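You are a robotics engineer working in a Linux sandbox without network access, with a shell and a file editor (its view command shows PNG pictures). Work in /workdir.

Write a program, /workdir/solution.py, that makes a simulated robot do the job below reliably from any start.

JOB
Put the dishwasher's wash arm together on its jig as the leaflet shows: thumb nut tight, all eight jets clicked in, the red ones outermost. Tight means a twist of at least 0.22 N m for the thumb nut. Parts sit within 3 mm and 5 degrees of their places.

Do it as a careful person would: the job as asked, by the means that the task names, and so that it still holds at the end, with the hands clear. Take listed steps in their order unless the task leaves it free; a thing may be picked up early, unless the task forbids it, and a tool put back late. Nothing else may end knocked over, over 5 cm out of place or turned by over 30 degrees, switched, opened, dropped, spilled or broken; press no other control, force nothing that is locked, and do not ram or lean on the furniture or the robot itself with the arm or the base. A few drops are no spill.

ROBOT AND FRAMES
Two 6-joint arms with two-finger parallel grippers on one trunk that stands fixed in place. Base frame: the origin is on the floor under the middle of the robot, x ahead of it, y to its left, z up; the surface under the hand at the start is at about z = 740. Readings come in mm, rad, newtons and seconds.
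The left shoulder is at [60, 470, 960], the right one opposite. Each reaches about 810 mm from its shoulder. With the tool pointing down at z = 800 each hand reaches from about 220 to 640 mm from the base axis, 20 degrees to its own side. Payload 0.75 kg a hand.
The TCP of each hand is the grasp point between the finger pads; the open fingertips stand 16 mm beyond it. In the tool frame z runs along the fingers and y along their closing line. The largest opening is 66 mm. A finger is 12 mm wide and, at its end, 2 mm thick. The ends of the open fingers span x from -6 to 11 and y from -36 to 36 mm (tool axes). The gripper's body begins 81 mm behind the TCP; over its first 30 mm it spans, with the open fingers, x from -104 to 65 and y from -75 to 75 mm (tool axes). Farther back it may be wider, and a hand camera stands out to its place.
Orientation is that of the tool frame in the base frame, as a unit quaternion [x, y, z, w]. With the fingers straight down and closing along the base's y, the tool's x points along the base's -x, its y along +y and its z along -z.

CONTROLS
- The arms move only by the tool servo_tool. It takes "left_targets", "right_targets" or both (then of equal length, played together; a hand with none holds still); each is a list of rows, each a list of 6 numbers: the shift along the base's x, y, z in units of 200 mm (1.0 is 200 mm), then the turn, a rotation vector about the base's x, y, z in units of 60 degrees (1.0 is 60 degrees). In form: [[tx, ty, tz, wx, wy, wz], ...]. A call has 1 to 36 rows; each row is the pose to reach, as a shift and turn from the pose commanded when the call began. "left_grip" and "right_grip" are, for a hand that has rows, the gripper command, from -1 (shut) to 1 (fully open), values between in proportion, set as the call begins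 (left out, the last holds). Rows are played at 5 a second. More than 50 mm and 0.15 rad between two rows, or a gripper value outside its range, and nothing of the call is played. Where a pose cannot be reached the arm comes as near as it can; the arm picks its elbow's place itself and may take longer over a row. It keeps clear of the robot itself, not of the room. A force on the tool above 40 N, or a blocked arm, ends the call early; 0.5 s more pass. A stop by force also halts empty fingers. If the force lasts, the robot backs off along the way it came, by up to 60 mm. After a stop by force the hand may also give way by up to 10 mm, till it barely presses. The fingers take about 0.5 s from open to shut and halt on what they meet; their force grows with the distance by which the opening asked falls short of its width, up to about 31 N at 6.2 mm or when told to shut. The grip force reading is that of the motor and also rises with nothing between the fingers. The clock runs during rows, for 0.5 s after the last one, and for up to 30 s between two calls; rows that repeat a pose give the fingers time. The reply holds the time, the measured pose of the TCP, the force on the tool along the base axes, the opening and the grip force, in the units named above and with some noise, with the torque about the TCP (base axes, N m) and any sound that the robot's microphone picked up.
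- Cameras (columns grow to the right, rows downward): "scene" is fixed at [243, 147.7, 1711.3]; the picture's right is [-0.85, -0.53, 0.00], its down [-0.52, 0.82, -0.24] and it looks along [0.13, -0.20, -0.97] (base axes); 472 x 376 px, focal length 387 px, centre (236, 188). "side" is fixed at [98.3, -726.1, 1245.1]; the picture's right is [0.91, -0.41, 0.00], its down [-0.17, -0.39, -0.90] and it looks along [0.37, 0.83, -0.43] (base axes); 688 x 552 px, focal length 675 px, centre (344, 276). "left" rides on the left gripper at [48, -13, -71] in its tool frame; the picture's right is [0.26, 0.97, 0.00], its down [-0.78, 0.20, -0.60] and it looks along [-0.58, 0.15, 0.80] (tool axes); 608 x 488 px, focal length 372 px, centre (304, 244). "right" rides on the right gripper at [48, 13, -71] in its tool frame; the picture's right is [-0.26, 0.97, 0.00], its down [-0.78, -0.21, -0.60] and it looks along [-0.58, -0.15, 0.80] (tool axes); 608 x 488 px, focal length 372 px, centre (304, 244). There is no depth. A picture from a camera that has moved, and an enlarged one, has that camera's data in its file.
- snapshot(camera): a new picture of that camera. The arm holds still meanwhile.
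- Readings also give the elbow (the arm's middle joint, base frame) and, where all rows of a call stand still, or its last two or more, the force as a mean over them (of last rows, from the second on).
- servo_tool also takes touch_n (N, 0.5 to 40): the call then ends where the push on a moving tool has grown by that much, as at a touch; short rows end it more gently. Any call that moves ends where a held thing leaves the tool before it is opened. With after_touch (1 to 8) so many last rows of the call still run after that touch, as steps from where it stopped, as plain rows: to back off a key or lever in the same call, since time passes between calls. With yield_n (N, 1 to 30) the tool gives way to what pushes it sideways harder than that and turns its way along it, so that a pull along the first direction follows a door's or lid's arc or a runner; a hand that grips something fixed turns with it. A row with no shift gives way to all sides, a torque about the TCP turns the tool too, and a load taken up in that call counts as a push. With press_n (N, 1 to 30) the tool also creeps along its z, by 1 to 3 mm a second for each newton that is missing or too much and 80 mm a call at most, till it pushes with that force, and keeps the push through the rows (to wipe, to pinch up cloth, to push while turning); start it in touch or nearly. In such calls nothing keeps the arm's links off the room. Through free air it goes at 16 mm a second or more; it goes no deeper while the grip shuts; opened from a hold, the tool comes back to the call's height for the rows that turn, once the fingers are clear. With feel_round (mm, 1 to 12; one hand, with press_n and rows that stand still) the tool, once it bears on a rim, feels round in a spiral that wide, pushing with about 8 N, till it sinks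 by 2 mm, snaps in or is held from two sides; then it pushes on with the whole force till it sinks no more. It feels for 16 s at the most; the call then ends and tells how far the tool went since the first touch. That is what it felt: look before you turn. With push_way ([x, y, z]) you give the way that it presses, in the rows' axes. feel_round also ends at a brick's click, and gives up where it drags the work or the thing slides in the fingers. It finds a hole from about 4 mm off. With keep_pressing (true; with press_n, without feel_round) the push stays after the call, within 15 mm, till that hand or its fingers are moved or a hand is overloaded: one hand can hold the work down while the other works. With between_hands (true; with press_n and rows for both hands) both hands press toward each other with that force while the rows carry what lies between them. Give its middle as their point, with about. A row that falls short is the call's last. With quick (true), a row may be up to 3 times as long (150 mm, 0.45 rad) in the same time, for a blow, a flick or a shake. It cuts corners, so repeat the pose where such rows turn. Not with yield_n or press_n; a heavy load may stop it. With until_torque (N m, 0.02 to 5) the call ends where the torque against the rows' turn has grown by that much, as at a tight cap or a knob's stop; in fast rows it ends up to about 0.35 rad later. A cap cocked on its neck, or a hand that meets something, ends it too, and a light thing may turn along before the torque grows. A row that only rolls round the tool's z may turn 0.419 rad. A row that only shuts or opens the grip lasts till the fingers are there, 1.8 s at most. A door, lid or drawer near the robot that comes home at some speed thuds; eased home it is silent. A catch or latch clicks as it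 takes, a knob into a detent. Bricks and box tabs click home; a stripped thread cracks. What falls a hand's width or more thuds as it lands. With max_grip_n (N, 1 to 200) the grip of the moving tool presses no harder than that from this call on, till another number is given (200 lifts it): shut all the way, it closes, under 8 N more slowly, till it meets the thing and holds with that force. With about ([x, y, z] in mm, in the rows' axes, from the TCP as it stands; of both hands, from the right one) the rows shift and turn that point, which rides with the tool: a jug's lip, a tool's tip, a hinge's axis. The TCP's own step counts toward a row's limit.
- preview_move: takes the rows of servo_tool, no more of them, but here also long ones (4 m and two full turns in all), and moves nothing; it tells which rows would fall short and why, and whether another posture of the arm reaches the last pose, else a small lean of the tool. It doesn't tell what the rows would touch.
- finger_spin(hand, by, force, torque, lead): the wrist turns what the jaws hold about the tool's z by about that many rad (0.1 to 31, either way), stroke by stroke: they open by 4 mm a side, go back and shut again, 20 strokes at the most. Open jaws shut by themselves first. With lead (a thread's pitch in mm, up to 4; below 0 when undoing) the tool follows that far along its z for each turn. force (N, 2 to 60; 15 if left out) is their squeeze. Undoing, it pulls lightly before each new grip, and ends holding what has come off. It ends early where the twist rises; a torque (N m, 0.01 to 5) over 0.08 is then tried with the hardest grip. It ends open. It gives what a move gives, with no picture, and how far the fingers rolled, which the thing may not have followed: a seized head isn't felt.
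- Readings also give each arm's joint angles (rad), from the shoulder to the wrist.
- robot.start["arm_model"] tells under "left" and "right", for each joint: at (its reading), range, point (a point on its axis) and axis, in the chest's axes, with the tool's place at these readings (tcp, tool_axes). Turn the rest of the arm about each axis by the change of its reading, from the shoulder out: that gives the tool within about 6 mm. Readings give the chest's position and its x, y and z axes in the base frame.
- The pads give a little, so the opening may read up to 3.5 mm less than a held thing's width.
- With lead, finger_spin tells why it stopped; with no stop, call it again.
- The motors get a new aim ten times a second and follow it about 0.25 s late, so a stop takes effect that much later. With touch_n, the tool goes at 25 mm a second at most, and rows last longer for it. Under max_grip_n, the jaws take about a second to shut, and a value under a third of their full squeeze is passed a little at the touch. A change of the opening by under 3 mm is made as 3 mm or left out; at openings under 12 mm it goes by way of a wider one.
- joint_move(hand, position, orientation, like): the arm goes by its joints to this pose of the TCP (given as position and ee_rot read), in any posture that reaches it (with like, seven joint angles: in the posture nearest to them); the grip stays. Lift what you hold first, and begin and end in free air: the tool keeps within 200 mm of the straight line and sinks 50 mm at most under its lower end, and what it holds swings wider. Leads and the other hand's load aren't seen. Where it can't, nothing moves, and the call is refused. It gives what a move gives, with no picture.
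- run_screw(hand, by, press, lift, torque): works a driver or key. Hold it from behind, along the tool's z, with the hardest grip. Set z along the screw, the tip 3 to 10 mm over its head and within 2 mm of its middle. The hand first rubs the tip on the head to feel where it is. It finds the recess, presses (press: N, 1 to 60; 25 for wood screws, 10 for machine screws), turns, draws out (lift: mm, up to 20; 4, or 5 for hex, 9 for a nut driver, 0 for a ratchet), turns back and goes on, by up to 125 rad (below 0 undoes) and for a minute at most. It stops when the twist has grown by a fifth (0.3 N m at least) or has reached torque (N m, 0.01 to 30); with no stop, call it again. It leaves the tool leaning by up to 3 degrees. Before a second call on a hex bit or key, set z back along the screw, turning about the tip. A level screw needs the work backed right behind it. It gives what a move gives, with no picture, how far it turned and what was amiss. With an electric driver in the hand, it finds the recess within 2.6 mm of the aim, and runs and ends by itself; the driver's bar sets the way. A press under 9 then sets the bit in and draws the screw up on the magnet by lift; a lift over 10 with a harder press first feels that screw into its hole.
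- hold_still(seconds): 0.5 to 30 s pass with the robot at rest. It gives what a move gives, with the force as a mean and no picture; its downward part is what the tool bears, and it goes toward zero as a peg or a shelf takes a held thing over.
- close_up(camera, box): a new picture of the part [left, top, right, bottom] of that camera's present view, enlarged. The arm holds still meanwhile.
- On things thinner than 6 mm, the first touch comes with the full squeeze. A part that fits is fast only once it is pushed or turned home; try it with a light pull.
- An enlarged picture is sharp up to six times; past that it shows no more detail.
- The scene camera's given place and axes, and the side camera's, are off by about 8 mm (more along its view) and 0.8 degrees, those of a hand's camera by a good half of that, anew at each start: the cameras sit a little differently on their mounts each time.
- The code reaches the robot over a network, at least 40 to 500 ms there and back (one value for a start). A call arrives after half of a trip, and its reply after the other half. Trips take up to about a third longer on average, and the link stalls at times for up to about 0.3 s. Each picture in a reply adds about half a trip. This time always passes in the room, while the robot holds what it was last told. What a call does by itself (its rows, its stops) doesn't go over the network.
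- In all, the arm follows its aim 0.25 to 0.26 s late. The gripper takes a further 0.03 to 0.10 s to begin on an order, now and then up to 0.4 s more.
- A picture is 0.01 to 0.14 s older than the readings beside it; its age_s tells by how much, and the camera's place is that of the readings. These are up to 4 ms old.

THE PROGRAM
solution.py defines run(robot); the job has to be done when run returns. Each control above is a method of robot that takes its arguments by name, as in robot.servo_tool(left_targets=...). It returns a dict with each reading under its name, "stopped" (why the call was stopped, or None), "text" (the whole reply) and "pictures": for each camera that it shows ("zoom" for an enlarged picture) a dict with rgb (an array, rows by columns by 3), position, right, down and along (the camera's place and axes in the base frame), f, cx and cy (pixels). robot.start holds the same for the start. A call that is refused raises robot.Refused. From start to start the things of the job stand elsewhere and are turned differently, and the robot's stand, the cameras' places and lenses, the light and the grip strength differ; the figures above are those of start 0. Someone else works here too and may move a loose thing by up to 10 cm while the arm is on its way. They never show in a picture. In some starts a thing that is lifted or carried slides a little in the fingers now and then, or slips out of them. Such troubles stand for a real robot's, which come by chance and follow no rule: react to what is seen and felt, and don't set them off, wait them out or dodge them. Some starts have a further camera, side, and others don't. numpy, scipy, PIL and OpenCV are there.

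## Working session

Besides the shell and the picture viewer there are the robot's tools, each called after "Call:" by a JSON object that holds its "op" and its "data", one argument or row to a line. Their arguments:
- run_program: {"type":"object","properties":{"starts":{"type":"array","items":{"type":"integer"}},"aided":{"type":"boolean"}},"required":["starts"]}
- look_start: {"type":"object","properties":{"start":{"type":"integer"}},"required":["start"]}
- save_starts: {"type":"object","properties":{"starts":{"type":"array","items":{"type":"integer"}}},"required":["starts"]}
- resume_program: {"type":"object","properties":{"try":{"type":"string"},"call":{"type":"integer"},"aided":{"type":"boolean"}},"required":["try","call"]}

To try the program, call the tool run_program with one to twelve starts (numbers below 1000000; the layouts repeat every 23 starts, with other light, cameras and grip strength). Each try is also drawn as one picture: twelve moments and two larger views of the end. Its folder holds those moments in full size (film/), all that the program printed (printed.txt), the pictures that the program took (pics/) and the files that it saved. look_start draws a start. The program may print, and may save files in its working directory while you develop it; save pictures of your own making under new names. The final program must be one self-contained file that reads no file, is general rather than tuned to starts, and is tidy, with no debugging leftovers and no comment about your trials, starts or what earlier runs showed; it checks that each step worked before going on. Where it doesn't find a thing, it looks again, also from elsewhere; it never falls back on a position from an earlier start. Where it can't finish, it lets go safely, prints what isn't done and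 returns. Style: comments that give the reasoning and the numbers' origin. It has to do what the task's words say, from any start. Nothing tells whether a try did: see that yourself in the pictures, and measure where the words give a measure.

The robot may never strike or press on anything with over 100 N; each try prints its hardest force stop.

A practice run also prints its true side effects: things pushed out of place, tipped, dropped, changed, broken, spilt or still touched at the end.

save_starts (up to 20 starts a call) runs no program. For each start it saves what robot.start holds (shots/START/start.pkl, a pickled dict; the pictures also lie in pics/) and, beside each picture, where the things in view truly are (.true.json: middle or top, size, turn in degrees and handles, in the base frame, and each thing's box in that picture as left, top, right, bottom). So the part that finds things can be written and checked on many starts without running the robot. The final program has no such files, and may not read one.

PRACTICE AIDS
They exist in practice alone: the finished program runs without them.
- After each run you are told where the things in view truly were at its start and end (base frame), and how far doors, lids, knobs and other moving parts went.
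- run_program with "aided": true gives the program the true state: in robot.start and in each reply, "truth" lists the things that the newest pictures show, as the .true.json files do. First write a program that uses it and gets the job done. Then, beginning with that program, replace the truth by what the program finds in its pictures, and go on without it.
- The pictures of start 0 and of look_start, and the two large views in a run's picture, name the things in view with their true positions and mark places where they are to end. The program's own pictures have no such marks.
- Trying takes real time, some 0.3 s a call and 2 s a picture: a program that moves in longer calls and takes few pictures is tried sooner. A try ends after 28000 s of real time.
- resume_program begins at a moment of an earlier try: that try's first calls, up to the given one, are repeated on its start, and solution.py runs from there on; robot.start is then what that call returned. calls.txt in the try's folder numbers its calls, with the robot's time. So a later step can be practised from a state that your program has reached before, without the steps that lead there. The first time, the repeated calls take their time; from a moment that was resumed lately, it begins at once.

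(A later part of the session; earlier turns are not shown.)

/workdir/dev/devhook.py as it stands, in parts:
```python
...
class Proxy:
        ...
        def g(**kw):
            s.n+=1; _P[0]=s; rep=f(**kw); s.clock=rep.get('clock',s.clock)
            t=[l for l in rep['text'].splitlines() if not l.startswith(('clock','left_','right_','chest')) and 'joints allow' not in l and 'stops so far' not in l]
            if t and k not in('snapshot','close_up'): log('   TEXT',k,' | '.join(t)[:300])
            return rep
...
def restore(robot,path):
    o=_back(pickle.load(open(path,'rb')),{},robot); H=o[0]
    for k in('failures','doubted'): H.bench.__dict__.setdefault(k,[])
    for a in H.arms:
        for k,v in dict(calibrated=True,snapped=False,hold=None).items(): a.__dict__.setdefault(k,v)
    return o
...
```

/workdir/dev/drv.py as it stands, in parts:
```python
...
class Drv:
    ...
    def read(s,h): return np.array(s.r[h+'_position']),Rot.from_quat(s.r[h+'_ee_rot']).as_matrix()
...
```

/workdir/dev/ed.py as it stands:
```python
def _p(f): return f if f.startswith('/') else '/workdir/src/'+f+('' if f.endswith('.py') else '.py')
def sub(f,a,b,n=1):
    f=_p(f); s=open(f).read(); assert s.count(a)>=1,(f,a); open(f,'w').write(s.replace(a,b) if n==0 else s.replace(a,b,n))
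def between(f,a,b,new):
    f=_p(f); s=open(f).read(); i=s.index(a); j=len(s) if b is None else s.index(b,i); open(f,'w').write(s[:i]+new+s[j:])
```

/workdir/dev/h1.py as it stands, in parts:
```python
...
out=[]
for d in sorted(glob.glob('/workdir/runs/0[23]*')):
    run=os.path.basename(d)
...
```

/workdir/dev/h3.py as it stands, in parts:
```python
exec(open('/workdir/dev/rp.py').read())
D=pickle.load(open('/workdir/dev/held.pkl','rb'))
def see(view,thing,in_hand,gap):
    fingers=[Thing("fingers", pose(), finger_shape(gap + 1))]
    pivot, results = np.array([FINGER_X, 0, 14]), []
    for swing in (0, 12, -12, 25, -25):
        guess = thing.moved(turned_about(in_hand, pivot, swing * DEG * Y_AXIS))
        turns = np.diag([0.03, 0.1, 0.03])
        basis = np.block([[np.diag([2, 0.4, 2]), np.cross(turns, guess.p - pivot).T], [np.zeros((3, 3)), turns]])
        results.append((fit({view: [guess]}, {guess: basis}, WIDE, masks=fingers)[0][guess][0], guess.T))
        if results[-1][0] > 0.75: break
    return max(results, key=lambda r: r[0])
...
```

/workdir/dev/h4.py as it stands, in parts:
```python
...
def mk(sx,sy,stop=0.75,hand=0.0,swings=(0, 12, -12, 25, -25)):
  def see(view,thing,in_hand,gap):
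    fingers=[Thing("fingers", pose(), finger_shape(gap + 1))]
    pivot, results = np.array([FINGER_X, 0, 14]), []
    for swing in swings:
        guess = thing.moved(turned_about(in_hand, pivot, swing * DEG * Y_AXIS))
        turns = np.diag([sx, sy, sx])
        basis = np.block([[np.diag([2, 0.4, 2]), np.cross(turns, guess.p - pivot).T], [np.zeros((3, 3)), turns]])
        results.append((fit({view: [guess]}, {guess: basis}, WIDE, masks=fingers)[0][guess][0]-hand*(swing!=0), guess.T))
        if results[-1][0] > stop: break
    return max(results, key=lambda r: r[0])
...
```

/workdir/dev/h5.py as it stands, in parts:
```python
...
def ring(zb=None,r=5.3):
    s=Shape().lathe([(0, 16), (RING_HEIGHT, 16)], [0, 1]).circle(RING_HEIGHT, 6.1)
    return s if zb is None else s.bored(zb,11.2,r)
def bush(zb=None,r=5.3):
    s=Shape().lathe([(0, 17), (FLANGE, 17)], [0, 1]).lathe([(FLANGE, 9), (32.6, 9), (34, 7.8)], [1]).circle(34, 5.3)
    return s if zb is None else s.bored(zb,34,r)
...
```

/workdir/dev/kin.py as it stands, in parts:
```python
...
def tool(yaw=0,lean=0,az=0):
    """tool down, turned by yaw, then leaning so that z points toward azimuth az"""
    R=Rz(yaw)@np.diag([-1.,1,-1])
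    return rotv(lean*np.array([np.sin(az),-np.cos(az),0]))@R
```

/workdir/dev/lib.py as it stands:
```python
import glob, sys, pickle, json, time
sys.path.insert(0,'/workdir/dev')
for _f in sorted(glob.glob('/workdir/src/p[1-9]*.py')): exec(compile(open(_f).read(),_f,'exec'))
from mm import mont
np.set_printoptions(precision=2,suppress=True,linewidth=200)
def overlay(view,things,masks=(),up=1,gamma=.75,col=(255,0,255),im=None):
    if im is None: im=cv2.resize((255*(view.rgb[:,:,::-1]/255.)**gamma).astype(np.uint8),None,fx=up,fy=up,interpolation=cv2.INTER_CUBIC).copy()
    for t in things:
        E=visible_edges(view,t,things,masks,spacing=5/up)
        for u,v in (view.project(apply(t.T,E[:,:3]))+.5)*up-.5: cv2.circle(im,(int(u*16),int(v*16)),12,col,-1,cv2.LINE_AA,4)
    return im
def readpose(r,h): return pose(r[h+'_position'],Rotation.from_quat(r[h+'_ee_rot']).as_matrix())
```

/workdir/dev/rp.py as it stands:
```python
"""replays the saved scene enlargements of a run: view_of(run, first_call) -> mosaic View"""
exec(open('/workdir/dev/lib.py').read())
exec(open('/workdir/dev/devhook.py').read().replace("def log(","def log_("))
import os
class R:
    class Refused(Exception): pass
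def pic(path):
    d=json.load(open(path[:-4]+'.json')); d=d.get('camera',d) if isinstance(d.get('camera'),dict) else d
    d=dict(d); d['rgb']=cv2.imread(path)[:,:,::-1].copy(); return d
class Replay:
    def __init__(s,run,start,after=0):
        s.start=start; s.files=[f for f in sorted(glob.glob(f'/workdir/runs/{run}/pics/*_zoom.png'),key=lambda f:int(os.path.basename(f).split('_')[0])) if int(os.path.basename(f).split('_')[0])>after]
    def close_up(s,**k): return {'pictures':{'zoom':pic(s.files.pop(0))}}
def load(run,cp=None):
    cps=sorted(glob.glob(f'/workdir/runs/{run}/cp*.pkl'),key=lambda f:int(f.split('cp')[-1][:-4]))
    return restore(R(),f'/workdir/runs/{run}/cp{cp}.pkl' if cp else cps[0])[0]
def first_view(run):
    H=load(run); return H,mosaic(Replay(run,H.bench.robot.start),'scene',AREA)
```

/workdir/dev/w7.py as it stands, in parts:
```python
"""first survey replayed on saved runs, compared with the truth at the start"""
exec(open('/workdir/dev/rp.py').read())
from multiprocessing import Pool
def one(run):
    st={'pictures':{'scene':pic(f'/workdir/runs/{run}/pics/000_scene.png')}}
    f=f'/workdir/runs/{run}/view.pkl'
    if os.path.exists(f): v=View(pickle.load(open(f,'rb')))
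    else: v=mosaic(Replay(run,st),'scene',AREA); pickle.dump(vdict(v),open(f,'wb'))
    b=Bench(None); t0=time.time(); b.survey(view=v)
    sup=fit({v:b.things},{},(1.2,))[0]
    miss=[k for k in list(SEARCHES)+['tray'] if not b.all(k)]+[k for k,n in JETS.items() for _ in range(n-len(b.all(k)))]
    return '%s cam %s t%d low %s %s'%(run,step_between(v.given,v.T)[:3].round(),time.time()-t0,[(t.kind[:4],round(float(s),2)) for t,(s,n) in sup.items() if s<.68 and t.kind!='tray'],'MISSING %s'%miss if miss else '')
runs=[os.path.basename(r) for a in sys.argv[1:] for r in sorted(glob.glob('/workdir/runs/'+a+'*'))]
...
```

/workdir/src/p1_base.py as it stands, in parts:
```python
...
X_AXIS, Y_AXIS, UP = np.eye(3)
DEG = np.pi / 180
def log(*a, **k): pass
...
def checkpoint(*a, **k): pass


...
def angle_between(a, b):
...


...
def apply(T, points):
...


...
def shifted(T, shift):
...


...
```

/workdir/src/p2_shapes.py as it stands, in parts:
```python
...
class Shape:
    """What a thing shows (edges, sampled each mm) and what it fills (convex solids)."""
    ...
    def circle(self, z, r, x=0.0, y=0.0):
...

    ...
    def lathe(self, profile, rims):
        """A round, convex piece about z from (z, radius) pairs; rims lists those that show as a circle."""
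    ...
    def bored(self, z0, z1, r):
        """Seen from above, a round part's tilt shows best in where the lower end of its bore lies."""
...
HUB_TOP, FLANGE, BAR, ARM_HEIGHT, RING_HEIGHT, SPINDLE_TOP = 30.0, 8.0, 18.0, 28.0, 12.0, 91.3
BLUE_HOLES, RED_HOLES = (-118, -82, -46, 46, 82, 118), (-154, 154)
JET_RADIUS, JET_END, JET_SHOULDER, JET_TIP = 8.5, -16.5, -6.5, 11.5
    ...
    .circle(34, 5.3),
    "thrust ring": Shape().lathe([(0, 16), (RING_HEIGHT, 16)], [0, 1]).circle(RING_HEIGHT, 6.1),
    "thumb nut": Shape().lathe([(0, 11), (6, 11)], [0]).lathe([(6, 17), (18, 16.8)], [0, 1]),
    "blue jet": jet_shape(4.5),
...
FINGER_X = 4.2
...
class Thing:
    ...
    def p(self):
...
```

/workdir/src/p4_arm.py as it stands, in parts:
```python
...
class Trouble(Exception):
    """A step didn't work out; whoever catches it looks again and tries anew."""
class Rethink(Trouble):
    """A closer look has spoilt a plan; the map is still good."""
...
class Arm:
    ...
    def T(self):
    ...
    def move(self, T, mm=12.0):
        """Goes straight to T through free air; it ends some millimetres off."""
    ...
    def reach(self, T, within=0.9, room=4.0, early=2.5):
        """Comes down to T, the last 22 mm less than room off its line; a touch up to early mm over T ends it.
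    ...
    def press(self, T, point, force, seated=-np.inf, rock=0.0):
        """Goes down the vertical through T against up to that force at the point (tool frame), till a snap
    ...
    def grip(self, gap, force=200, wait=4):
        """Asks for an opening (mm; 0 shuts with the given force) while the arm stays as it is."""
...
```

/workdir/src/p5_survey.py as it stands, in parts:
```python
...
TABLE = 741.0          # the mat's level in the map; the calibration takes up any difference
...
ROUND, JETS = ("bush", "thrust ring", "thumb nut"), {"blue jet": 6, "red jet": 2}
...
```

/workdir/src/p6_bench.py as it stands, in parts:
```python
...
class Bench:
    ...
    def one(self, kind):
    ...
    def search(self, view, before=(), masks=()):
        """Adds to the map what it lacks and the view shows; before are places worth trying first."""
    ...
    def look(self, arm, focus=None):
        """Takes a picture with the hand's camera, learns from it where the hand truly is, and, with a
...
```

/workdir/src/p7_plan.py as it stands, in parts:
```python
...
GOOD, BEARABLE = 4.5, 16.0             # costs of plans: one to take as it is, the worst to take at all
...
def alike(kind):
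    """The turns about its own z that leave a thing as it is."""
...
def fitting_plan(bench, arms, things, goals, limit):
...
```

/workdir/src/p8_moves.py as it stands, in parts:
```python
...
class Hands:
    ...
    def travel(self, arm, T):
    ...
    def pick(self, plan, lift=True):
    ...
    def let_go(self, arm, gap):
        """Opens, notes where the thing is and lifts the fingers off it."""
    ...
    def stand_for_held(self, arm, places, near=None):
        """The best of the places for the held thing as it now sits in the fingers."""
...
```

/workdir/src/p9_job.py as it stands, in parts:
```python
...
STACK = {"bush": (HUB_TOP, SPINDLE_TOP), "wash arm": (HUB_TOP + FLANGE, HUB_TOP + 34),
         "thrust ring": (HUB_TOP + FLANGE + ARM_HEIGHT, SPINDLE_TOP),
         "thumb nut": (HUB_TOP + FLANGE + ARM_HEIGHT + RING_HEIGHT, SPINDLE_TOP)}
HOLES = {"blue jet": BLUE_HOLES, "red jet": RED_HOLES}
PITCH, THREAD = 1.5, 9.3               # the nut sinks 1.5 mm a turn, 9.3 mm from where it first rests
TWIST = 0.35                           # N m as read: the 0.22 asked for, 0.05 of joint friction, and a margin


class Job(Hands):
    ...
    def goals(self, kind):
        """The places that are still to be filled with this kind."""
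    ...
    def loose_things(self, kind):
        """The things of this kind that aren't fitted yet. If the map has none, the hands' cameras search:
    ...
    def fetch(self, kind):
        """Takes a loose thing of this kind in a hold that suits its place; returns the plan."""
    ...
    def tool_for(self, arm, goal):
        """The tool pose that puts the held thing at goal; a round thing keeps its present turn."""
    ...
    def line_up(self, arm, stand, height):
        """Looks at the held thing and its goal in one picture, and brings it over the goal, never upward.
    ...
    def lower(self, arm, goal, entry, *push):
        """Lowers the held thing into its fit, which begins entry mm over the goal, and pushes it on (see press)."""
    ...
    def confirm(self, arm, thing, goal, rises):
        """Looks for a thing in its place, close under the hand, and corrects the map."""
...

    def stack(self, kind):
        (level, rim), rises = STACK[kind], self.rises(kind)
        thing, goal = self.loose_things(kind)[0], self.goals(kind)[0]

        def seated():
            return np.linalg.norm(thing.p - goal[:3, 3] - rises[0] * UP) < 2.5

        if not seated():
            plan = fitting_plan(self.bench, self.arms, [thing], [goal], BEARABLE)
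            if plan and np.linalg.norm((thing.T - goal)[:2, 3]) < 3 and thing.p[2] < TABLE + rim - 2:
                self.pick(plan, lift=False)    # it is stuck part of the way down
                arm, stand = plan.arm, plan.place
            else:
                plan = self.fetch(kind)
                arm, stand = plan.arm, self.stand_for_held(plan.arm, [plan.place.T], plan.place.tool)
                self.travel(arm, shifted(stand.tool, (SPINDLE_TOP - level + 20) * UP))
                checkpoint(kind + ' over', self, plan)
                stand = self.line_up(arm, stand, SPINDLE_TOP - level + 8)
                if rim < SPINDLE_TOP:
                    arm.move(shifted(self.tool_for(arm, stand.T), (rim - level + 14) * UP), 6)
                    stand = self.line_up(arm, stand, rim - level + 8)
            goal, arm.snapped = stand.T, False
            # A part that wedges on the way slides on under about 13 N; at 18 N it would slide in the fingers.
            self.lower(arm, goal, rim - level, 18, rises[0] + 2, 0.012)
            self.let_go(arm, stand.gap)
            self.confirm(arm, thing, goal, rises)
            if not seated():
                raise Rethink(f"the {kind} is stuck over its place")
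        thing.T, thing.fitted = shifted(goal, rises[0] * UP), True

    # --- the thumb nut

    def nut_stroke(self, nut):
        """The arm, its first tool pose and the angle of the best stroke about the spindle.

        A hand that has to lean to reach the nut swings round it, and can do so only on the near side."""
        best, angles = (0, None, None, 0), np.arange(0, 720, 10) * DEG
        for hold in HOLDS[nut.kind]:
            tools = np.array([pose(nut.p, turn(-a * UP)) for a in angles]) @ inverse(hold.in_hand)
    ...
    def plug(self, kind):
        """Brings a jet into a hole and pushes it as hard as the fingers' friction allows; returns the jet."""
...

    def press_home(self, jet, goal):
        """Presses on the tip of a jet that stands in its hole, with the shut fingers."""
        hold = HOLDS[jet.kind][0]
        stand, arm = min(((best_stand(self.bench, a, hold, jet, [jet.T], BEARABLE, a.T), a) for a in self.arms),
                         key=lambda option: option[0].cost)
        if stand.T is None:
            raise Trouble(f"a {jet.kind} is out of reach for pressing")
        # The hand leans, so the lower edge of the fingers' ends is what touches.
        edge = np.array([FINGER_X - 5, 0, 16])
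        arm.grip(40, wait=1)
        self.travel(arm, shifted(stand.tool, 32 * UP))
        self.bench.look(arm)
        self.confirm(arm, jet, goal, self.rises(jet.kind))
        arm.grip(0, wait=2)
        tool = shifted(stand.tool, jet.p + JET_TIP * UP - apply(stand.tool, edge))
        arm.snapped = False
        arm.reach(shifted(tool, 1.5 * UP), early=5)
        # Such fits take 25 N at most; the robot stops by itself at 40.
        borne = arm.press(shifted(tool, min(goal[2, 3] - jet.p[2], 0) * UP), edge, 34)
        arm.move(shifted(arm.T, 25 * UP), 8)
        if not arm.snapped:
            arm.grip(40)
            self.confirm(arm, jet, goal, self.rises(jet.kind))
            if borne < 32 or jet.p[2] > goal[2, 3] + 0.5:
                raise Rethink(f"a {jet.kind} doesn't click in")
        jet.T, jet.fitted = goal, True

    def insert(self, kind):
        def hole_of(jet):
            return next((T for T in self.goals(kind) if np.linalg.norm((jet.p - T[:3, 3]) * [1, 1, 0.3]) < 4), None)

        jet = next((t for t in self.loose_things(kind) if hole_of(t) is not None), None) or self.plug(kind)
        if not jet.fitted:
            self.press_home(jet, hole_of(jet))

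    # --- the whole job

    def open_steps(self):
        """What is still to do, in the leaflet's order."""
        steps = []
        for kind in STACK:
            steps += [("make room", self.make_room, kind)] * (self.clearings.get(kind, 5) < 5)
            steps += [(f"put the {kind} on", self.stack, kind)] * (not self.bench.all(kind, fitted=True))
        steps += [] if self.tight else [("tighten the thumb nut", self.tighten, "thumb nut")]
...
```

View /workdir/dev/m.png

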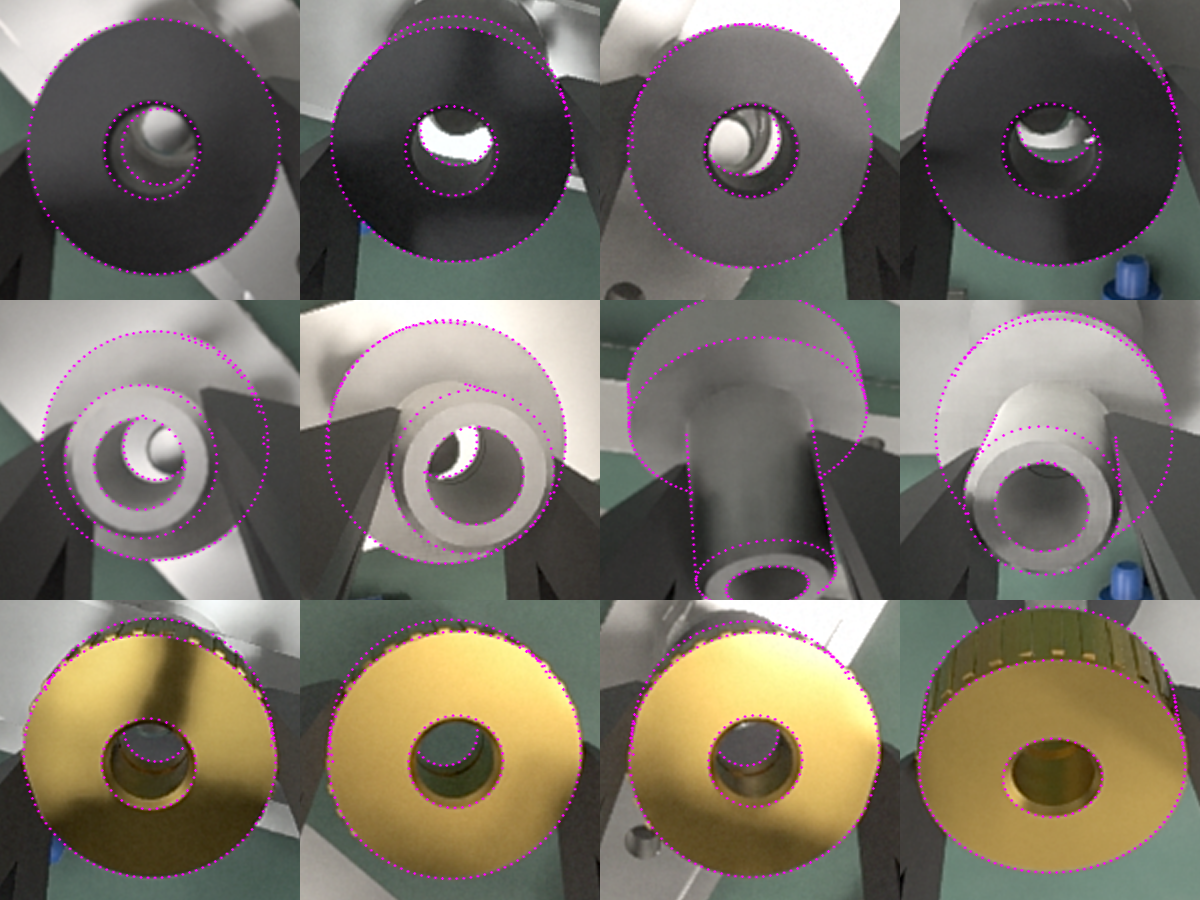

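```bash
cd /workdir && python - <<'E'
import sys; sys.path.insert(0,'dev')
from ed import *
sub('p2_shapes',""".circle(RING_HEIGHT, 6.1),
    "thumb nut": Shape().lathe([(0, 11), (6, 11)], [0]).lathe([(6, 17), (18, 16.8)], [0, 1]),""",""".circle(RING_HEIGHT, 6.1)
    .bored(0.8, 11.2, 5.3),
    "thumb nut": Shape().lathe([(0, 11), (6, 11)], [0]).lathe([(6, 17.3), (18, 16.8)], [0, 1]).circle(18, 6.3)
    .bored(0.6, 17, 5),""")
sub('p8_moves',"""        pivot, results = np.array([FINGER_X, 0, 14]), []
""","""        pivot, results = np.array([FINGER_X, 0, 14]), []
        # A squat, round part hardly shows a tilt of a few degrees; it is taken to stay much as it was.
        turns = np.diag([0.008, 0.02, 0.008] if thing.kind in ROUND else [0.03, 0.1, 0.03])
""")
sub('p8_moves',"""            turns = np.diag([0.03, 0.1, 0.03])
""","")
E
grep -n "wash arm over" runs/031_start29/log.txt; awk '/wash arm over/{p=1} p' runs/031_start29/log.txt | grep -v ' look \| r \[' | sed 's/  */ /g; s/\[ /[/g; s/ \]/]/g; s/ lead.*//' | head -120 | cut -c1-150
```

```text
103: 291  CHECKPOINT wash arm over call 158 clock 250.50
 291 CHECKPOINT wash arm over call 158 clock 250.50
 293 #023 held wash arm [0.92] [-0.07 -0.01 -0.09 -0.02 -0.2 -0.02]
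 293 line up [-4.1 0.91 -17.26 -0.12 0.55 0.35]
 296 #025 held wash arm [0.9] [-0.4 -0.2 -0.94 -0.31 -1.96 -0.1]
 296 line up [-0.89 -0.58 -13.38 -0.05 -1.79 -0.43]
 302 #027 held wash arm [0.89] [0.38 -0.18 0.12 0.34 1.49 0.1]
 302 line up [1.7 -0.13 -13.82 0.45 2. 0.26]
 303 lower 0 off [-3.55 0.7 40.72] tilt 0.6 F [-4.2 3.4 -2.3] M [-0.02 -0.03 -0.03]
 306 lower 0 off [-1.38 0.94 35.57] tilt 0.4 F [-3.2 3.8 -1.8] M [-0.05 0.02 -0.04]
 307 lower 0 off [-0.49 0.7 32.27] tilt 0.3 F [-3.6 2.4 -1.4] M [0.06 0.07 0.04]
 308 lower 0 off [0.08 -0.58 31.82] tilt 0.2 F [-2.9 3.4 -0.9] M [0.02 0.04 0.01]
 310 lower 0 off [0.23 -0.18 28.05] tilt 0.3 F [-3.6 3.9 -0.8] M [0.05 0.01 0.04]
 311 lower 0 off [2.39 -1.3 28.78] tilt 0.5 F [-0.5 -2.1 -0.7] M [0.09 0.1 0.]
 312 lower 0 off [0.18 0.21 26.75] tilt 0.1 F [0.7 -1.3 -1.2] M [-0.07 -0.04 -0.03]
 313 lower 0 off [0.61 0.51 26.22] tilt 0.1 F [0.4 0.5 -0.9] M [-0.03 0.03 0.]
 315 lower 0 off [-0.17 0.35 24.42] tilt 0.1 F [1.4 -1.5 -0.5] M [0.1 0.1 0.02]
 316 lower 0 off [0.94 -0.02 23.39] tilt 0.4 F [-0.7 1.1 3.5] M [0.16 0.13 0.05]
 318 press off [-0.3 0.74 22.6] tilt 0.6 F [-1.8 0.3 4.9] M [-0.22 -0.13 -0.07]
 321 press off [-1.14 1.04 20.53] tilt 0.7 F [0.8 1.7 11.] M [-0.09 -0.27 -0.02]
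 323 press off [-1.6 1.11 17.98] tilt 0.4 F [2.1 -2.2 15.5] M [0.04 -0.06 0.01]
 326 press off [-2.38 1.35 16.64] tilt 0.6 F [-0.2 1. 13.8] M [-0.13 -0.21 -0.03]
 328 press off [-3.51 1.94 15.09] tilt 1.1 F [0.1 -0.5 16.4] M [-0.05 -0.22 0.]
 330 press off [-2.92 1.59 13.06] tilt 0.8 F [-2.6 0.8 24.6] M [0.19 0.11 0.09]
 332 press off [-3.17 1.34 13.17] tilt 0.8 F [-4.3 3. 15.8] M [-0.22 0.04 -0.07]
 334 press off [-2.81 1.35 12.93] tilt 0.8 F [-6.7 5.8 18.] M [0.01 -0.13 0.03]
 336 press off [-2.64 1.26 12.84] tilt 0.8 F [-5. 3.1 19.2] M [0.25 0.14 0.]
 339 eased off [-2.28 0.8 12.9] tilt 0.5 F [-8.6 5.5 13.9] M [0.12 0.19 -0.07]
 348 #028 in place wash arm 0.89 [-0.13 0.39 16.67] 3.30
 348 TROUBLE put the wash arm on the wash arm is stuck over its place 
 366 locate wash arm 0.82 314 []
 369 close 0.77 413
 373 reach 3 [0.45 0.11 -0.84 0.23 0.24 0.11]
 376 gripped 31.10 31.10
 377 #031 held wash arm [0.85] [1.32 -0.04 -1.13 -1.58 0.86 -0.39]
 380 press off [-1.71 0.36 17.2] tilt 1.6 F [-3.1 0.3 6.4] M [-0.18 -0.24 0.05]
 382 press off [-1.38 0.84 16.86] tilt 0.6 F [-0.3 0.3 13.5] M [-0.16 -0.27 0.07]
 384 press off [-1.13 1.29 16.03] tilt 0.4 F [3.1 -2.3 15.3] M [-0.12 -0.07 0.]
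 387 press off [-0.39 1.78 12.44] tilt 0.4 F [-1.6 0.6 15.] M [-0.24 -0.18 0.02]
 389 press off [-0.26 1.68 12.36] tilt 0.4 F [-1.4 0.9 17.4] M [-0.07 -0.27 -0.08]
 392 press off [-0.16 1.75 11.72] tilt 0.3 F [1.6 -0.3 19.4] M [0.08 0.07 -0.06]
 394 press off [-0.24 1.78 11.46] tilt 0.5 F [-1.2 1.3 18.1] M [-0.16 -0.11 -0.06]
 397 press off [-0.18 1.86 11.34] tilt 0.4 F [-1. 2.4 17.5] M [-0.06 -0.18 -0.06]
 399 press off [-0.11 1.84 9.3] tilt 0.2 F [3.1 -0.6 20.4] M [0.05 0.03 -0.1]
 402 press off [-0.2 1.89 9.37] tilt 0.5 F [-4.8 4.3 16.4] M [-0.15 -0.13 -0.06]
 404 press off [-0.2 1.8 9.27] tilt 0.5 F [-0.4 2.3 16.6] M [-0.08 -0.13 -0.09]
 407 press off [0.07 1.77 8.92] tilt 0.2 F [2.9 1.5 23.8] M [0.15 0.15 -0.09]
 409 eased off [0.56 1.51 9.27] tilt 0.1 F [-0.5 0.6 11.6] M [0.2 0.22 -0.11]
 416 #032 in place wash arm 0.71 [-0.3 -0.44 12.64] 3.00
 416 TROUBLE put the wash arm on the wash arm is stuck over its place 
 422 locate wash arm 0.77 324 []
 425 close 0.75 409
 430 reach 4 [0.01 0.23 -0.57 0.1 0.09 0.08]
 433 gripped 31.10 30.80
 434 #035 held wash arm [0.83] [0.41 -0.34 0.33 -0.14 1.27 -0.]
 437 press off [-0.12 1.79 11.62] tilt 2.2 F [-3.4 1.2 8.7] M [-0.15 -0.04 -0.01]
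 439 press off [0.3 1.51 11.34] tilt 1.4 F [-3.6 2.9 13.1] M [-0.18 -0.14 0.08]
 441 press off [0.45 1.73 7.87] tilt 1.0 F [4.9 -3.2 15.8] M [-0.08 0.1 -0.04]
 443 press off [0.43 2.13 6.6] tilt 0.1 F [-0.4 0.5 15.5] M [-0.18 -0.12 0.13]
 445 press off [0.36 2.05 6.5] tilt 0.2 F [-1.3 -0.6 17.9] M [-0.19 -0.16 0.05]
 448 press off [0.63 1.91 6.37] tilt 0.1 F [5.1 -1.7 23.7] M [0.05 0.07 0.]
 450 press off [0.38 2.04 6.3] tilt 0.2 F [-1.7 2. 16.2] M [-0.18 -0.02 -0.07]
 452 press off [0.26 2.05 6.22] tilt 0.2 F [-1.7 2.6 14.7] M [0. -0.31 0.12]
 455 press off [0.42 1.83 6.11] tilt 0.3 F [3.3 -0.7 21.8] M [0.07 0.13 -0.07]
 457 eased off [0.48 1.49 6.46] tilt 0.1 F [-1.3 1.8 5.1] M [0.21 0.2 -0.04]
 464 #036 in place wash arm 0.65 [-0.24 0.35 15.41] 0.31
 464 TROUBLE put the wash arm on the wash arm is stuck over its place 
 486 #037 in place wash arm 0.88 [0.52 0.07 9.7] 3.49
 486 CHECKPOINT stock call 259 clock 374.80
 499 locate wash arm 0.81 332 []
 501 close 0.75 421
 509 reach 7 [0.23 -0.39 0.73 -0.12 -0.02 0.08]
 511 gripped 31.10 30.90
 513 #040 held wash arm [0.88] [1.49 0.46 -1.77 -1.61 0.63 -0.53]
 515 press off [-0.28 1.03 12.17] tilt 2.8 F [-5.6 2.7 0.6] M [-0.09 -0.01 0.03]
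 517 press off [-0.06 0.49 11.42] tilt 2.2 F [-8.4 4.8 2.3] M [-0.1 0.11 0.01]
 518 press off [0.76 -0.15 10.67] tilt 1.5 F [-12.4 9.3 7.9] M [-0.05 0.12 -0.02]
 520 press off [0.89 -0.5 10.5] tilt 0.6 F [-6.6 3. 11.9] M [-0.21 0.03 0.05]
 521 press off [0.8 -0.55 9.33] tilt 0.3 F [1.7 -1.3 15.7] M [-0.06 -0.02 0.02]
 523 press off [0.87 -0.56 8.74] tilt 0.3 F [4.5 -2.8 17.7] M [-0.08 0.1 -0.02]
 525 press off [0.44 -0.05 7.29] tilt 0.4 F [0.2 -1.3 16.1] M [-0.22 -0.03 -0.01]
 528 press off [0.34 -0.02 7.09] tilt 0.3 F [-0.1 -0.7 15.5] M [-0.15 -0.25 0.14]
 530 press off [0.08 -0.04 5.6] tilt 0.0 F [3.5 -2.5 18.7] M [-0.06 0.01 0.01]
 532 press off [0.03 0.12 5.39] tilt 0.1 F [0.2 -0.4 16.8] M [-0.25 -0.12 0.09]
 534 press off [0. 0.05 5.28] tilt 0.1 F [4.6 -2.5 18.7] M [-0.13 -0.06 -0.03]
 536 press off [0.01 0.34 2.99] tilt 0.3 F [5.7 -3.7 19.2] M [-0.01 0.08 -0.02]
 539 press off [-0.11 0.32 2.9] tilt 0.3 F [-0.7 0.3 15.6] M [-0.2 -0.05 -0.02]
 541 press off [-0.11 0.42 2.78] tilt 0.0 F [-0.3 0.1 15.4] M [-0.06 -0.24 0.04]
 543 press off [-0.05 0.35 2.71] tilt 0.1 F [3. -1.8 17.] M [0.06 -0.07 0.04]
 546 eased off [-0.03 0.31 2.87] tilt 0.2 F [0.7 0.3 12.6] M [0.18 0.08 -0.05]
 555 #041 in place wash arm 0.85 [-0.01 -0.74 4.58] 2.37
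 555 TROUBLE put the wash arm on the wash arm is stuck over its place 
 562 locate wash arm 0.85 319 []
 565 close 0.80 414
 571 reach 4 [0.74 -0.36 0.19 -0.05 -0.18 -0.01]
 574 gripped 31.10 31.50
 575 #044 held wash arm [0.9] [0.29 -0.35 0.02 -0.11 0.18 -0.03]
 578 press off [-0.51 0.93 4.93] tilt 1.2 F [-2.3 0.6 9.4] M [-0.18 -0.03 -0.08]
 580 press off [-0.47 0.98 4.76] tilt 0.9 F [-1.9 0. 12.5] M [-0.12 -0.25 0.12]
 582 press off [-0.24 0.92 2.72] tilt 0.5 F [2.7 -3. 15.9] M [-0.07 0.02 -0.01]
 585 press off [-0.3 1.27 1.7] tilt 0.3 F [-1.4 -1. 15.7] M [-0.25 -0.2 0.1]
 587 eased off [-0.28 1.14 1.95] tilt 0.6 F [4. 0.8 10.3] M [0.03 0.13 -0.02]
 596 #045 in place wash arm 0.74 [-0.2 0.25 4.01] 2.05
 596 TROUBLE put the wash arm on the wash arm is stuck over its place 
 603 locate wash arm 0.87 317 []
 606 close 0.83 413
 612 reach 4 [-0.7 0.81 0.52 0.13 0.17 -0.05]
 615 gripped 31.10 31.20
 616 #048 held wash arm [0.87] [0.64 0.4 0.06 -1.29 0.12 -0.44]
 619 press off [0.69 0.79 4.28] tilt 2.2 F [-1.3 2. 11.4] M [-0.07 0.14 -0.07]
 621 press off [0.49 0.65 4.04] tilt 1.4 F [-2.8 0.8 10.2] M [-0.17 -0.08 0.03]
 623 press off [0.02 0.96 0.79] tilt 0.8 F [8.3 -5.2 13.9] M [-0.12 0.05 -0.01]
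 625 eased off [-0.1 0.94 0.87] tilt 0.9 F [-3.3 1.6 7.2] M [-0.01 0.01 -0.01]
 631 #049 in place wash arm 0.83 [-0.45 -0.26 4.02] 1.83
 631 TROUBLE put the wash arm on the wash arm is stuck over its place 
 654 #050 in place wash arm 0.92 [0.45 -0.14 4.34] 2.26
 654 CHECKPOINT stock call 353 clock 496.30
 669 locate wash arm 0.81 330 []
 671 close 0.77 417
 686 reach 15 [-0.61 0.13 0.65 0.07 0.31 -0.14]
 688 gripped 31.10 31.30
```

```bash
cd /workdir && (OMP_NUM_THREADS=1 timeout 560 python dev/w7.py 031 2>&1 | tail -15 | cut -c1-200)
```

```text
031_start23 cam [-3.  3. -1.] t4 low [] 
031_start24 cam [0. 2. 6.] t3 low [] 
031_start25 cam [1. 2. 1.] t4 low [('blue', 0.68)] 
031_start26 cam [-0. -1.  6.] t4 low [('red ', 0.66)] 
031_start27 cam [ 4. -0. -2.] t4 low [] 
031_start28 cam [ 1.  2. 17.] t3 low [] 
031_start29 cam [ 1.  3. 14.] t4 low [] 
031_start30 cam [2. 0. 2.] t4 low [] MISSING ['blue jet']
031_start31 cam [ 4.  3. -8.] t4 low [] 
031_start32 cam [ 1.  0. 15.] t4 low [] 
031_start33 cam [3. 1. 6.] t3 low [] 
031_start34 cam [3. 1. 8.] t4 low [] 
```

```bash
cd /workdir && cat > dev/b1.py <<'E'
exec(open('/workdir/dev/rp.py').read())
import re
for cp in (259,353):
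    H=load('031_start29',cp); bar=H.bench.one('wash arm'); g=H.goals('wash arm')[0]
    print(cp,'bar',bar.p-g[:3,3],'z axis',bar.axis*57.3,'long axis',bar.T[:3,0])
H,plan=restore(R(),'/workdir/runs/031_start29/cp158.pkl'); print('tool axes\n',plan.place.tool[:3,:3].T,plan.place.tool[:3,3])
for d in sorted(glob.glob('/workdir/runs/0[23]*')):
    run=os.path.basename(d)
    if run<'023' or not os.path.exists(d+'/log.txt'): continue
    L=open(d+'/log.txt').read().splitlines(); i=[k for k,l in enumerate(L) if 'CHECKPOINT wash arm over' in l]
    if not i: continue
    rows=[]; res=''
    for l in L[i[0]:]:
        if 'in place' in l: res=l.split('wash arm')[-1]; break
        if 'TROUBLE' in l: res=l; break
        m=re.search(r'press off \[(.*?)\] tilt (\S+) F \[(.*?)\]',l)
        if m: rows.append([*map(float,m[1].split()),float(m[2]),*map(float,m[3].split())])
    try: H,plan=restore(R(),d+'/cp%s.pkl'%L[i[0]].split('call')[1].split()[0]); T=plan.place.tool; lean='%s l%2d y.x %.2f'%(plan.arm.hand[0],angle_between(T[:3,2],-UP)/DEG,abs(T[:3,1]@plan.place.T[:3,0]))
    except Exception as e: lean='?'
    if rows:
        r=np.array(rows); print(run,lean,' '.join('%d:%d(%.1f)'%(x[2],x[6],np.hypot(*x[:2])) for x in r[:9]),'|',re.sub(' +',' ',res)[:40],'stuck',sum('wash arm is stuck' in l for l in L))
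E
python dev/b1.py
```

```text
259 bar [0.52 0.07 9.7 ] z axis [-1.05  3.32 57.19] long axis [-0.01  1.   -0.06]
353 bar [ 0.45 -0.14  4.34] z axis [-1.59  1.61 57.26] long axis [-0.    1.   -0.03]
tool axes
 [[ 0.88 -0.23  0.42]
 [-0.26 -0.97 -0.  ]
 [ 0.41 -0.11 -0.91]] [500.59 113.7  814.76]
023_start1 l l 5 y.x 0.00 21:6(0.7) 20:10(0.5) 15:13(1.8) 15:16(1.8) 15:16(1.7) 12:17(1.8) |  0.56 [-0.63 0.81 21.47] 0.43 stuck 1
023_start2 l l30 y.x 0.26 21:5(0.5) 19:8(0.4) 16:12(0.2) 12:13(1.1) 10:16(2.0) 9:15(1.9) 7:15(1.6) 4:19(1.0) |  0.74 [-0.34 -0.65 5.62] 1.97 stuck 1
023_start3 l l35 y.x 0.87 20:-2(1.2) 13:0(1.2) 7:-1(0.7) 5:1(0.8) 5:3(1.1) 5:5(1.4) 3:8(1.4) 1:10(0.2) |  0.95 [-0.27 0.5 0.68] 0.67 stuck 0
024_start1 l l 5 y.x 0.00 21:6(1.3) 18:10(2.3) 15:16(2.8) 15:14(2.9) 14:15(2.7) 11:16(2.0) 10:14(1.7) 9:17(1.6) 6:15(1.4) |  0.65 [-0.45 0.39 4.26] 1.27 stuck 1
024_start11 r l30 y.x 0.87 19:0(1.5) 12:-1(1.0) 6:0(1.3) 6:3(0.5) 4:5(0.8) 1:9(0.9) |  0.85 [-0.28 -0.62 1.5 ] 0.96 stuck 0
024_start4 l l25 y.x 0.26 23:5(0.8) 22:6(0.5) 16:14(1.0) 16:11(1.6) 16:15(1.8) 14:16(1.9) 13:17(1.9) 9:15(1.7) 6:21(1.5) |  0.72 [-0.01 0.59 0.52] 2.02 stuck 0
024_start5 l l10 y.x 0.00 21:-1(0.3) 16:0(1.1) 8:-1(0.3) 5:1(0.4) 4:2(0.2) 4:5(0.3) 1:7(0.3) |  0.79 [0.01 0.09 2.84] 0.85 stuck 1
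024_start6 l l25 y.x 0.97 21:4(0.1) 21:9(0.1) 18:13(0.2) 17:14(0.8) 13:16(3.4) 12:18(3.2) 12:17(3.2) 11:19(3.1) 11:21(2.3) |  0.79 [-0.12 0.38 15.38] 3.08 stuck 3
024_start8 r l45 y.x 0.50 18:1(2.7) 9:0(1.8) 7:3(1.1) 6:8(1.1) 5:12(2.0) 2:16(2.6) 2:18(2.6) 2:16(2.3) 2:23(2.1) |  0.81 [-0.08 -0.44 0.27] 0.53 stuck 0
024_start9 l l35 y.x 0.71 21:1(1.1) 21:2(0.9) 18:7(1.9) 15:10(0.1) 12:13(0.8) 9:13(1.9) 7:14(2.2) 6:17(2.5) 4:18(2.4) |  0.91 [ 0.06 1.05 -0.41] 0.96 stuck 0
025_start10 r l35 y.x 0.87 19:-1(0.9) 12:-1(1.0) 7:-1(0.4) 5:0(0.1) 5:2(1.0) 4:3(1.2) 4:3(1.3) 3:8(1.4) 0:9(0.4) |  0.97 [ 0.44 -0.3 1.42] 0.92 stuck 0
025_start4 l l25 y.x 0.26 22:8(1.1) 21:7(0.8) 16:15(1.0) 16:12(1.6) 13:15(2.1) 12:19(2.1) 11:14(1.9) 11:18(1.8) 7:18(1.6) |  0.77 [ 0.45 -0.18 1.29] 1.19 stuck 0
025_start6 l l25 y.x 0.97 23:1(0.8) 22:4(2.1) 19:9(1.9) 17:10(0.8) 15:15(2.5) 11:14(3.5) 8:16(4.2) 8:18(4.2) 6:18(3.2) |  0.77 [-0.32 0.15 10.6 ] 3.25 stuck 5
025_start7 l l20 y.x 0.26 21:-1(1.4) 19:2(0.4) 18:6(3.0) 15:8(1.9) 10:11(0.9) 6:15(1.8) 5:16(1.8) 4:16(1.8) 0:14(1.3) |  0.75 [-0.03 -0.02 1.23] 2.01 stuck 0
025_start9 l l35 y.x 0.71 17:-1(0.8) 15:1(0.9) 14:7(1.6) 14:9(1.9) 11:13(1.2) 8:16(1.3) 7:15(1.6) 6:16(2.1) 3:19(1.6) |  0.92 [0.55 0.25 0.94] 0.99 stuck 0
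029_start8 r l40 y.x 0.97 19:0(0.4) 16:-1(0.5) 9:0(1.1) 3:0(0.4) 2:1(0.7) 2:2(0.8) 2:2(0.8) 0:3(0.6) 0:9(0.6) |  0.96 [0.57 0.23 0.32] 0.29 stuck 0
030_start8 r l40 y.x 0.97 20:0(0.8) 15:0(0.9) 7:0(0.6) 4:0(0.7) 2:2(0.3) 2:2(0.2) 2:2(0.2) 1:4(0.5) 0:10(0.8) |  0.97 [0.49 0.38 0.43] 0.67 stuck 0
031_start23 r l25 y.x 0.26 21:0(1.4) 15:0(0.7) 8:0(0.3) 6:0(0.9) 2:1(0.2) 2:4(0.3) 2:9(0.5) 0:11(0.8) |  0.86 [-0.54 0.2 0.6 ] 0.18 stuck 0
031_start24 l l 5 y.x 0.00 21:5(1.2) 19:9(2.0) 15:13(2.0) 15:14(2.1) 14:16(2.1) 11:17(1.8) 9:15(1.7) 9:16(1.6) 6:15(1.4) |  0.73 [-0.58 0.64 0.82] 0.21 stuck 0
031_start25 l l25 y.x 0.26 22:5(1.0) 20:6(0.8) 17:11(0.6) 11:11(2.7) 10:14(2.5) 5:15(1.8) 5:17(1.9) 4:16(1.7) -1:18(1.2) |  0.75 [-0.42 0.45 0.2 ] 0.45 stuck 0
031_start26 l l35 y.x 0.87 19:-1(0.7) 13:0(0.3) 6:0(0.8) 5:2(0.3) 5:4(0.4) 3:9(0.7) 1:11(0.8) |  0.97 [0.45 0.77 0.68] 1.75 stuck 0
031_start27 l l25 y.x 0.26 22:3(0.9) 20:6(0.8) 15:12(0.6) 11:12(1.9) 9:15(2.4) 6:14(2.0) 6:16(2.1) 5:18(1.6) 4:18(1.4) |  0.76 [ 0.08 -0.15 0.89] 0.57 stuck 0
031_start28 l l10 y.x 0.00 21:-1(1.2) 15:-1(0.4) 7:-1(0.4) 6:2(0.7) 3:7(0.8) 2:8(1.0) 1:10(0.3) |  0.78 [ 0.38 -0.13 1.2 ] 1.37 stuck 0
031_start29 l l25 y.x 0.97 22:4(0.8) 20:11(1.5) 17:15(1.9) 16:13(2.7) 15:16(4.0) 13:24(3.3) 13:15(3.4) 12:18(3.1) 12:19(2.9) |  0.89 [-0.13 0.39 16.67] 3.30 stuck 9
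031_start30 l l25 y.x 0.26 21:1(0.3) 19:6(1.3) 13:11(0.8) 11:9(1.3) 9:12(2.0) 6:14(2.0) 4:16(1.7) 4:17(1.6) 1:18(1.4) |  0.67 [-0.89 -0.27 3.35] 1.39 stuck 1
031_start31 r l40 y.x 0.50 22:0(0.6) 17:0(0.9) 10:0(1.7) 10:8(2.0) 2:4(2.5) 0:10(2.4) |  0.78 [-0.28 -1.11 -0.12] 0.31 stuck 0
031_start32 l l35 y.x 0.71 22:2(0.9) 21:4(1.7) 17:8(0.4) 16:11(1.0) 15:15(2.4) 11:15(2.0) 10:16(2.4) 8:18(2.4) 4:18(1.6) |  0.78 [ 0.24 -0.34 3.9 ] 2.64 stuck 1
031_start33 r l35 y.x 0.87 18:0(2.5) 9:-1(2.2) 5:0(1.9) 5:2(1.5) 5:5(1.2) 3:8(0.9) 1:14(0.5) |  0.95 [0.14 0.44 1.13] 1.71 stuck 0
031_start34 r l30 y.x 0.87 21:-1(1.0) 15:0(0.3) 6:-1(0.6) 4:0(0.4) 1:-1(0.4) 0:2(0.8) 0:6(0.9) |  0.89 [0.72 0.05 0.86] 0.49 stuck 0
```

```bash
cd /workdir && python - <<'E'
import sys; sys.path.insert(0,'dev')
from ed import *
between('p9_job',"    def stack(self, kind):","    # --- the thumb nut",'''    def press_home(self, thing, goal):
        """Presses a thing on that has stopped short in its fit, with the ends of the fingers: shut on a jet's
        tip, else to both sides of the spindle. Returns the hardest push."""
        bench, rises = self.bench, self.rises(thing.kind)
        plan = (fitting_plan(bench, [arm for arm in self.arms if not arm.parked], [thing], [], GOOD)
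                or fitting_plan(bench, self.arms, [thing], [], BEARABLE))
        if not plan:
            raise Trouble(f"the {thing.kind} is out of reach for pressing")
        arm, tool = plan.arm, plan.pick.tool
        arm.grip(40, wait=1)
        self.travel(arm, shifted(tool, 32 * UP))
        bench.look(arm)
        self.confirm(arm, thing, goal, rises)
        arm.grip(0 if thing.kind in JETS else 23.5, wait=2)
        # The hand leans, so the lower edge of the fingers' ends is what touches.
        edge = np.array([FINGER_X - 5 * np.clip(10 * tool[2, 0], -1, 1), 0, 16])
        tool = shifted(tool, apply(thing.T, TOPS[thing.kind] * UP) - apply(tool, edge))
        arm.snapped = False
        arm.reach(shifted(tool, 1.5 * UP), early=5)
        # Such fits take 25 N at most; the robot stops by itself at 40.
        borne = arm.press(shifted(tool, min(goal[2, 3] - thing.p[2], 0) * UP), edge, 34)
        arm.move(shifted(arm.T, 25 * UP), 8)
        if not (arm.snapped and thing.kind in JETS):
            arm.grip(40)
            self.confirm(arm, thing, goal, rises)
        return borne

    def thread_on(self, kind):
        """Brings a part down the spindle, as far as it goes under the push that the fingers' friction allows."""
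        level, rim = STACK[kind]
        plan = self.fetch(kind)
        arm, stand = plan.arm, self.stand_for_held(plan.arm, [plan.place.T], plan.place.tool)
        self.travel(arm, shifted(stand.tool, (SPINDLE_TOP - level + 20) * UP))
        checkpoint(kind + ' over', self, plan)
        stand = self.line_up(arm, stand, SPINDLE_TOP - level + 8)
        if rim < SPINDLE_TOP:
            arm.move(shifted(self.tool_for(arm, stand.T), (rim - level + 14) * UP), 6)
            stand = self.line_up(arm, stand, rim - level + 8)
        arm.snapped = False
        self.lower(arm, stand.T, rim - level, 16, self.rises(kind)[0] + 2)
        self.let_go(arm, stand.gap)
        self.confirm(arm, plan.thing, stand.T, self.rises(kind))

    def stack(self, kind):
        thing, rest = self.loose_things(kind)[0], self.rises(kind)[0] * UP
        goal = self.goals(kind)[0]
        if np.linalg.norm((thing.T - goal)[:2, 3]) > 3 or thing.p[2] > TABLE + STACK[kind][1] - 1:
            self.thread_on(kind)
        goal = min(goal @ alike(kind), key=lambda T: np.linalg.norm(T - thing.T))
        if np.linalg.norm(thing.p - goal[:3, 3] - rest) > 2.5:
            checkpoint('stuck', self)
            self.press_home(thing, goal)
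        if np.linalg.norm(thing.p - goal[:3, 3] - rest) > 2.5:
            raise Rethink(f"the {kind} is stuck over its place")
        thing.T, thing.fitted = shifted(goal, rest), True

''')
between('p9_job',"    def press_home(self, jet, goal):","    # --- the whole job",'''    def insert(self, kind):
        def hole_of(jet):
            return next((T for T in self.goals(kind) if np.linalg.norm((jet.p - T[:3, 3]) * [1, 1, 0.3]) < 4), None)

        jet = next((t for t in self.loose_things(kind) if hole_of(t) is not None), None) or self.plug(kind)
        if not jet.fitted:
            hole = hole_of(jet)
            borne = self.press_home(jet, hole)
            # A jet that bears the whole push and sits flush was in already.
            if not any(arm.snapped and not arm.parked for arm in self.arms) and (borne < 32 or jet.p[2] > hole[2, 3] + 0.5):
                raise Rethink(f"a {kind} doesn't click in")
            jet.T, jet.fitted = hole, True

''')
sub('p9_job','''HOLES = {"blue jet": BLUE_HOLES, "red jet": RED_HOLES}
''','''HOLES = {"blue jet": BLUE_HOLES, "red jet": RED_HOLES}
TOPS = {"bush": FLANGE, "wash arm": ARM_HEIGHT, "thrust ring": RING_HEIGHT, "thumb nut": 18.0,
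        "blue jet": JET_TIP, "red jet": JET_TIP}       # the heights of the faces to press on
''')
E
grep -c "is stuck" runs/0[23]*/log.txt | grep -v ":0"; grep -h "is stuck" runs/0[23]*/log.txt | cut -c5- | sort | uniq -c; grep -c "in place .* jet" runs/031*/log.txt; cat dev/e23.py | head -20; python - <<'E'
import json,glob
for s in range(12):
    f=glob.glob(f'/workdir/shots/{s}/pics/*scene*.true.json') or glob.glob(f'/workdir/shots/{s}/**/*scene*.true.json',recursive=True)
    d=json.load(open(f[0])); d=d if isinstance(d,list) else d.get('things',d)
    print(s,[(t['name'],t.get('size')) for t in d if any(k in t['name'] for k in('bush','wash'))])
E
```

```text
runs/021_start1/log.txt:7
runs/021_start2/log.txt:1
runs/023_start1/log.txt:1
runs/023_start2/log.txt:1
runs/024_start1/log.txt:1
runs/024_start5/log.txt:1
runs/024_start6/log.txt:3
runs/025_start6/log.txt:5
runs/031_start29/log.txt:9
runs/031_start30/log.txt:1
runs/031_start32/log.txt:1
     10   TROUBLE put the wash arm on the wash arm is stuck over its place
     21   TROUBLE put the wash arm on the wash arm is stuck over its place 
runs/031_start23/log.txt:2
runs/031_start24/log.txt:0
runs/031_start25/log.txt:278
runs/031_start26/log.txt:4
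runs/031_start27/log.txt:4
runs/031_start28/log.txt:6
runs/031_start29/log.txt:284
runs/031_start30/log.txt:282
runs/031_start31/log.txt:2
runs/031_start32/log.txt:4
runs/031_start33/log.txt:2
runs/031_start34/log.txt:0
def run(robot):
    H=Job(Proxy(robot)); H.take_stock(); b=H.bench; g=np.random.default_rng(int(b.one('jig').p[1]*100)%1000)
    conds=[(h,t) for h in (22,45,85,150) for t in (0,45,90)]; g.shuffle(conds)
    for h,t in conds:
        try:
            jets=b.all(*JETS); spots=free_spots(b,jets[0]); mid=b.one('mat').p
            spots=sorted(spots,key=lambda s:np.linalg.norm((s-mid)*[1,.6,0]))[:3]
            places=[pose(s+(8.5+h)*UP,axes_along(np.cos(t*DEG)*heading(a*DEG)+np.sin(t*DEG)*UP)) for s in spots for a in range(0,360,60)]
            plan=best_plan(b,H.arms,jets,JET_HOLDS[:-2],places,12)
            if not plan: continue
            H.pick(plan); arm=plan.arm; H.travel(arm,plan.place.tool); at=(arm.T@arm.in_hand)[:3,3]; kind=plan.thing.kind
            rest=[x.p for x in jets if x is not plan.thing]
            arm.grip(50,wait=10); arm.held=None; H.survey()
            new=[x for x in b.all(kind) if min(np.linalg.norm(x.p-p) for p in rest)>6]
            print('D',h,t,'%.0f'%(at[2]-TABLE-8.5),*(['%.0f'%np.linalg.norm((x.p-at)[:2]) for x in new] or ['lost']))
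        except Exception as e:
            log('TROUBLE',traceback.format_exc()); H.take_stock()
0 [('bearing bush', [34.0, 34.0, 34.0]), ('wash arm', [344.0, 32.0, 28.0])]
1 [('bearing bush', [34.0, 34.0, 34.0]), ('wash arm', [344.0, 32.0, 28.0]), ('wash arm leaflet', [420.0, 193.0, 265.0])]
2 [('bearing bush', [34.0, 34.0, 34.0]), ('wash arm', [344.0, 32.0, 28.0])]
3 [('bearing bush', [34.0, 34.0, 34.0]), ('wash arm', [344.0, 32.0, 28.0])]
4 [('bearing bush', [34.0, 34.0, 34.0]), ('wash arm', [344.0, 32.0, 28.0])]
5 [('bearing bush', [34.0, 34.0, 34.0]), ('wash arm', [344.0, 32.0, 28.0])]
6 [('bearing bush', [34.0, 34.0, 34.0]), ('wash arm', [344.0, 32.0, 28.0])]
7 [('bearing bush', [34.0, 34.0, 34.0]), ('wash arm', [344.0, 32.0, 28.0])]
8 [('bearing bush', [34.0, 34.0, 34.0]), ('wash arm', [344.0, 32.0, 28.0])]
9 [('bearing bush', [34.0, 34.0, 34.0]), ('wash arm', [344.0, 32.0, 28.0])]
10 [('bearing bush', [34.0, 34.0, 34.0]), ('wash arm', [344.0, 32.0, 28.0])]
11 [('bearing bush', [34.0, 34.0, 34.0]), ('wash arm', [344.0, 32.0, 28.0])]
```

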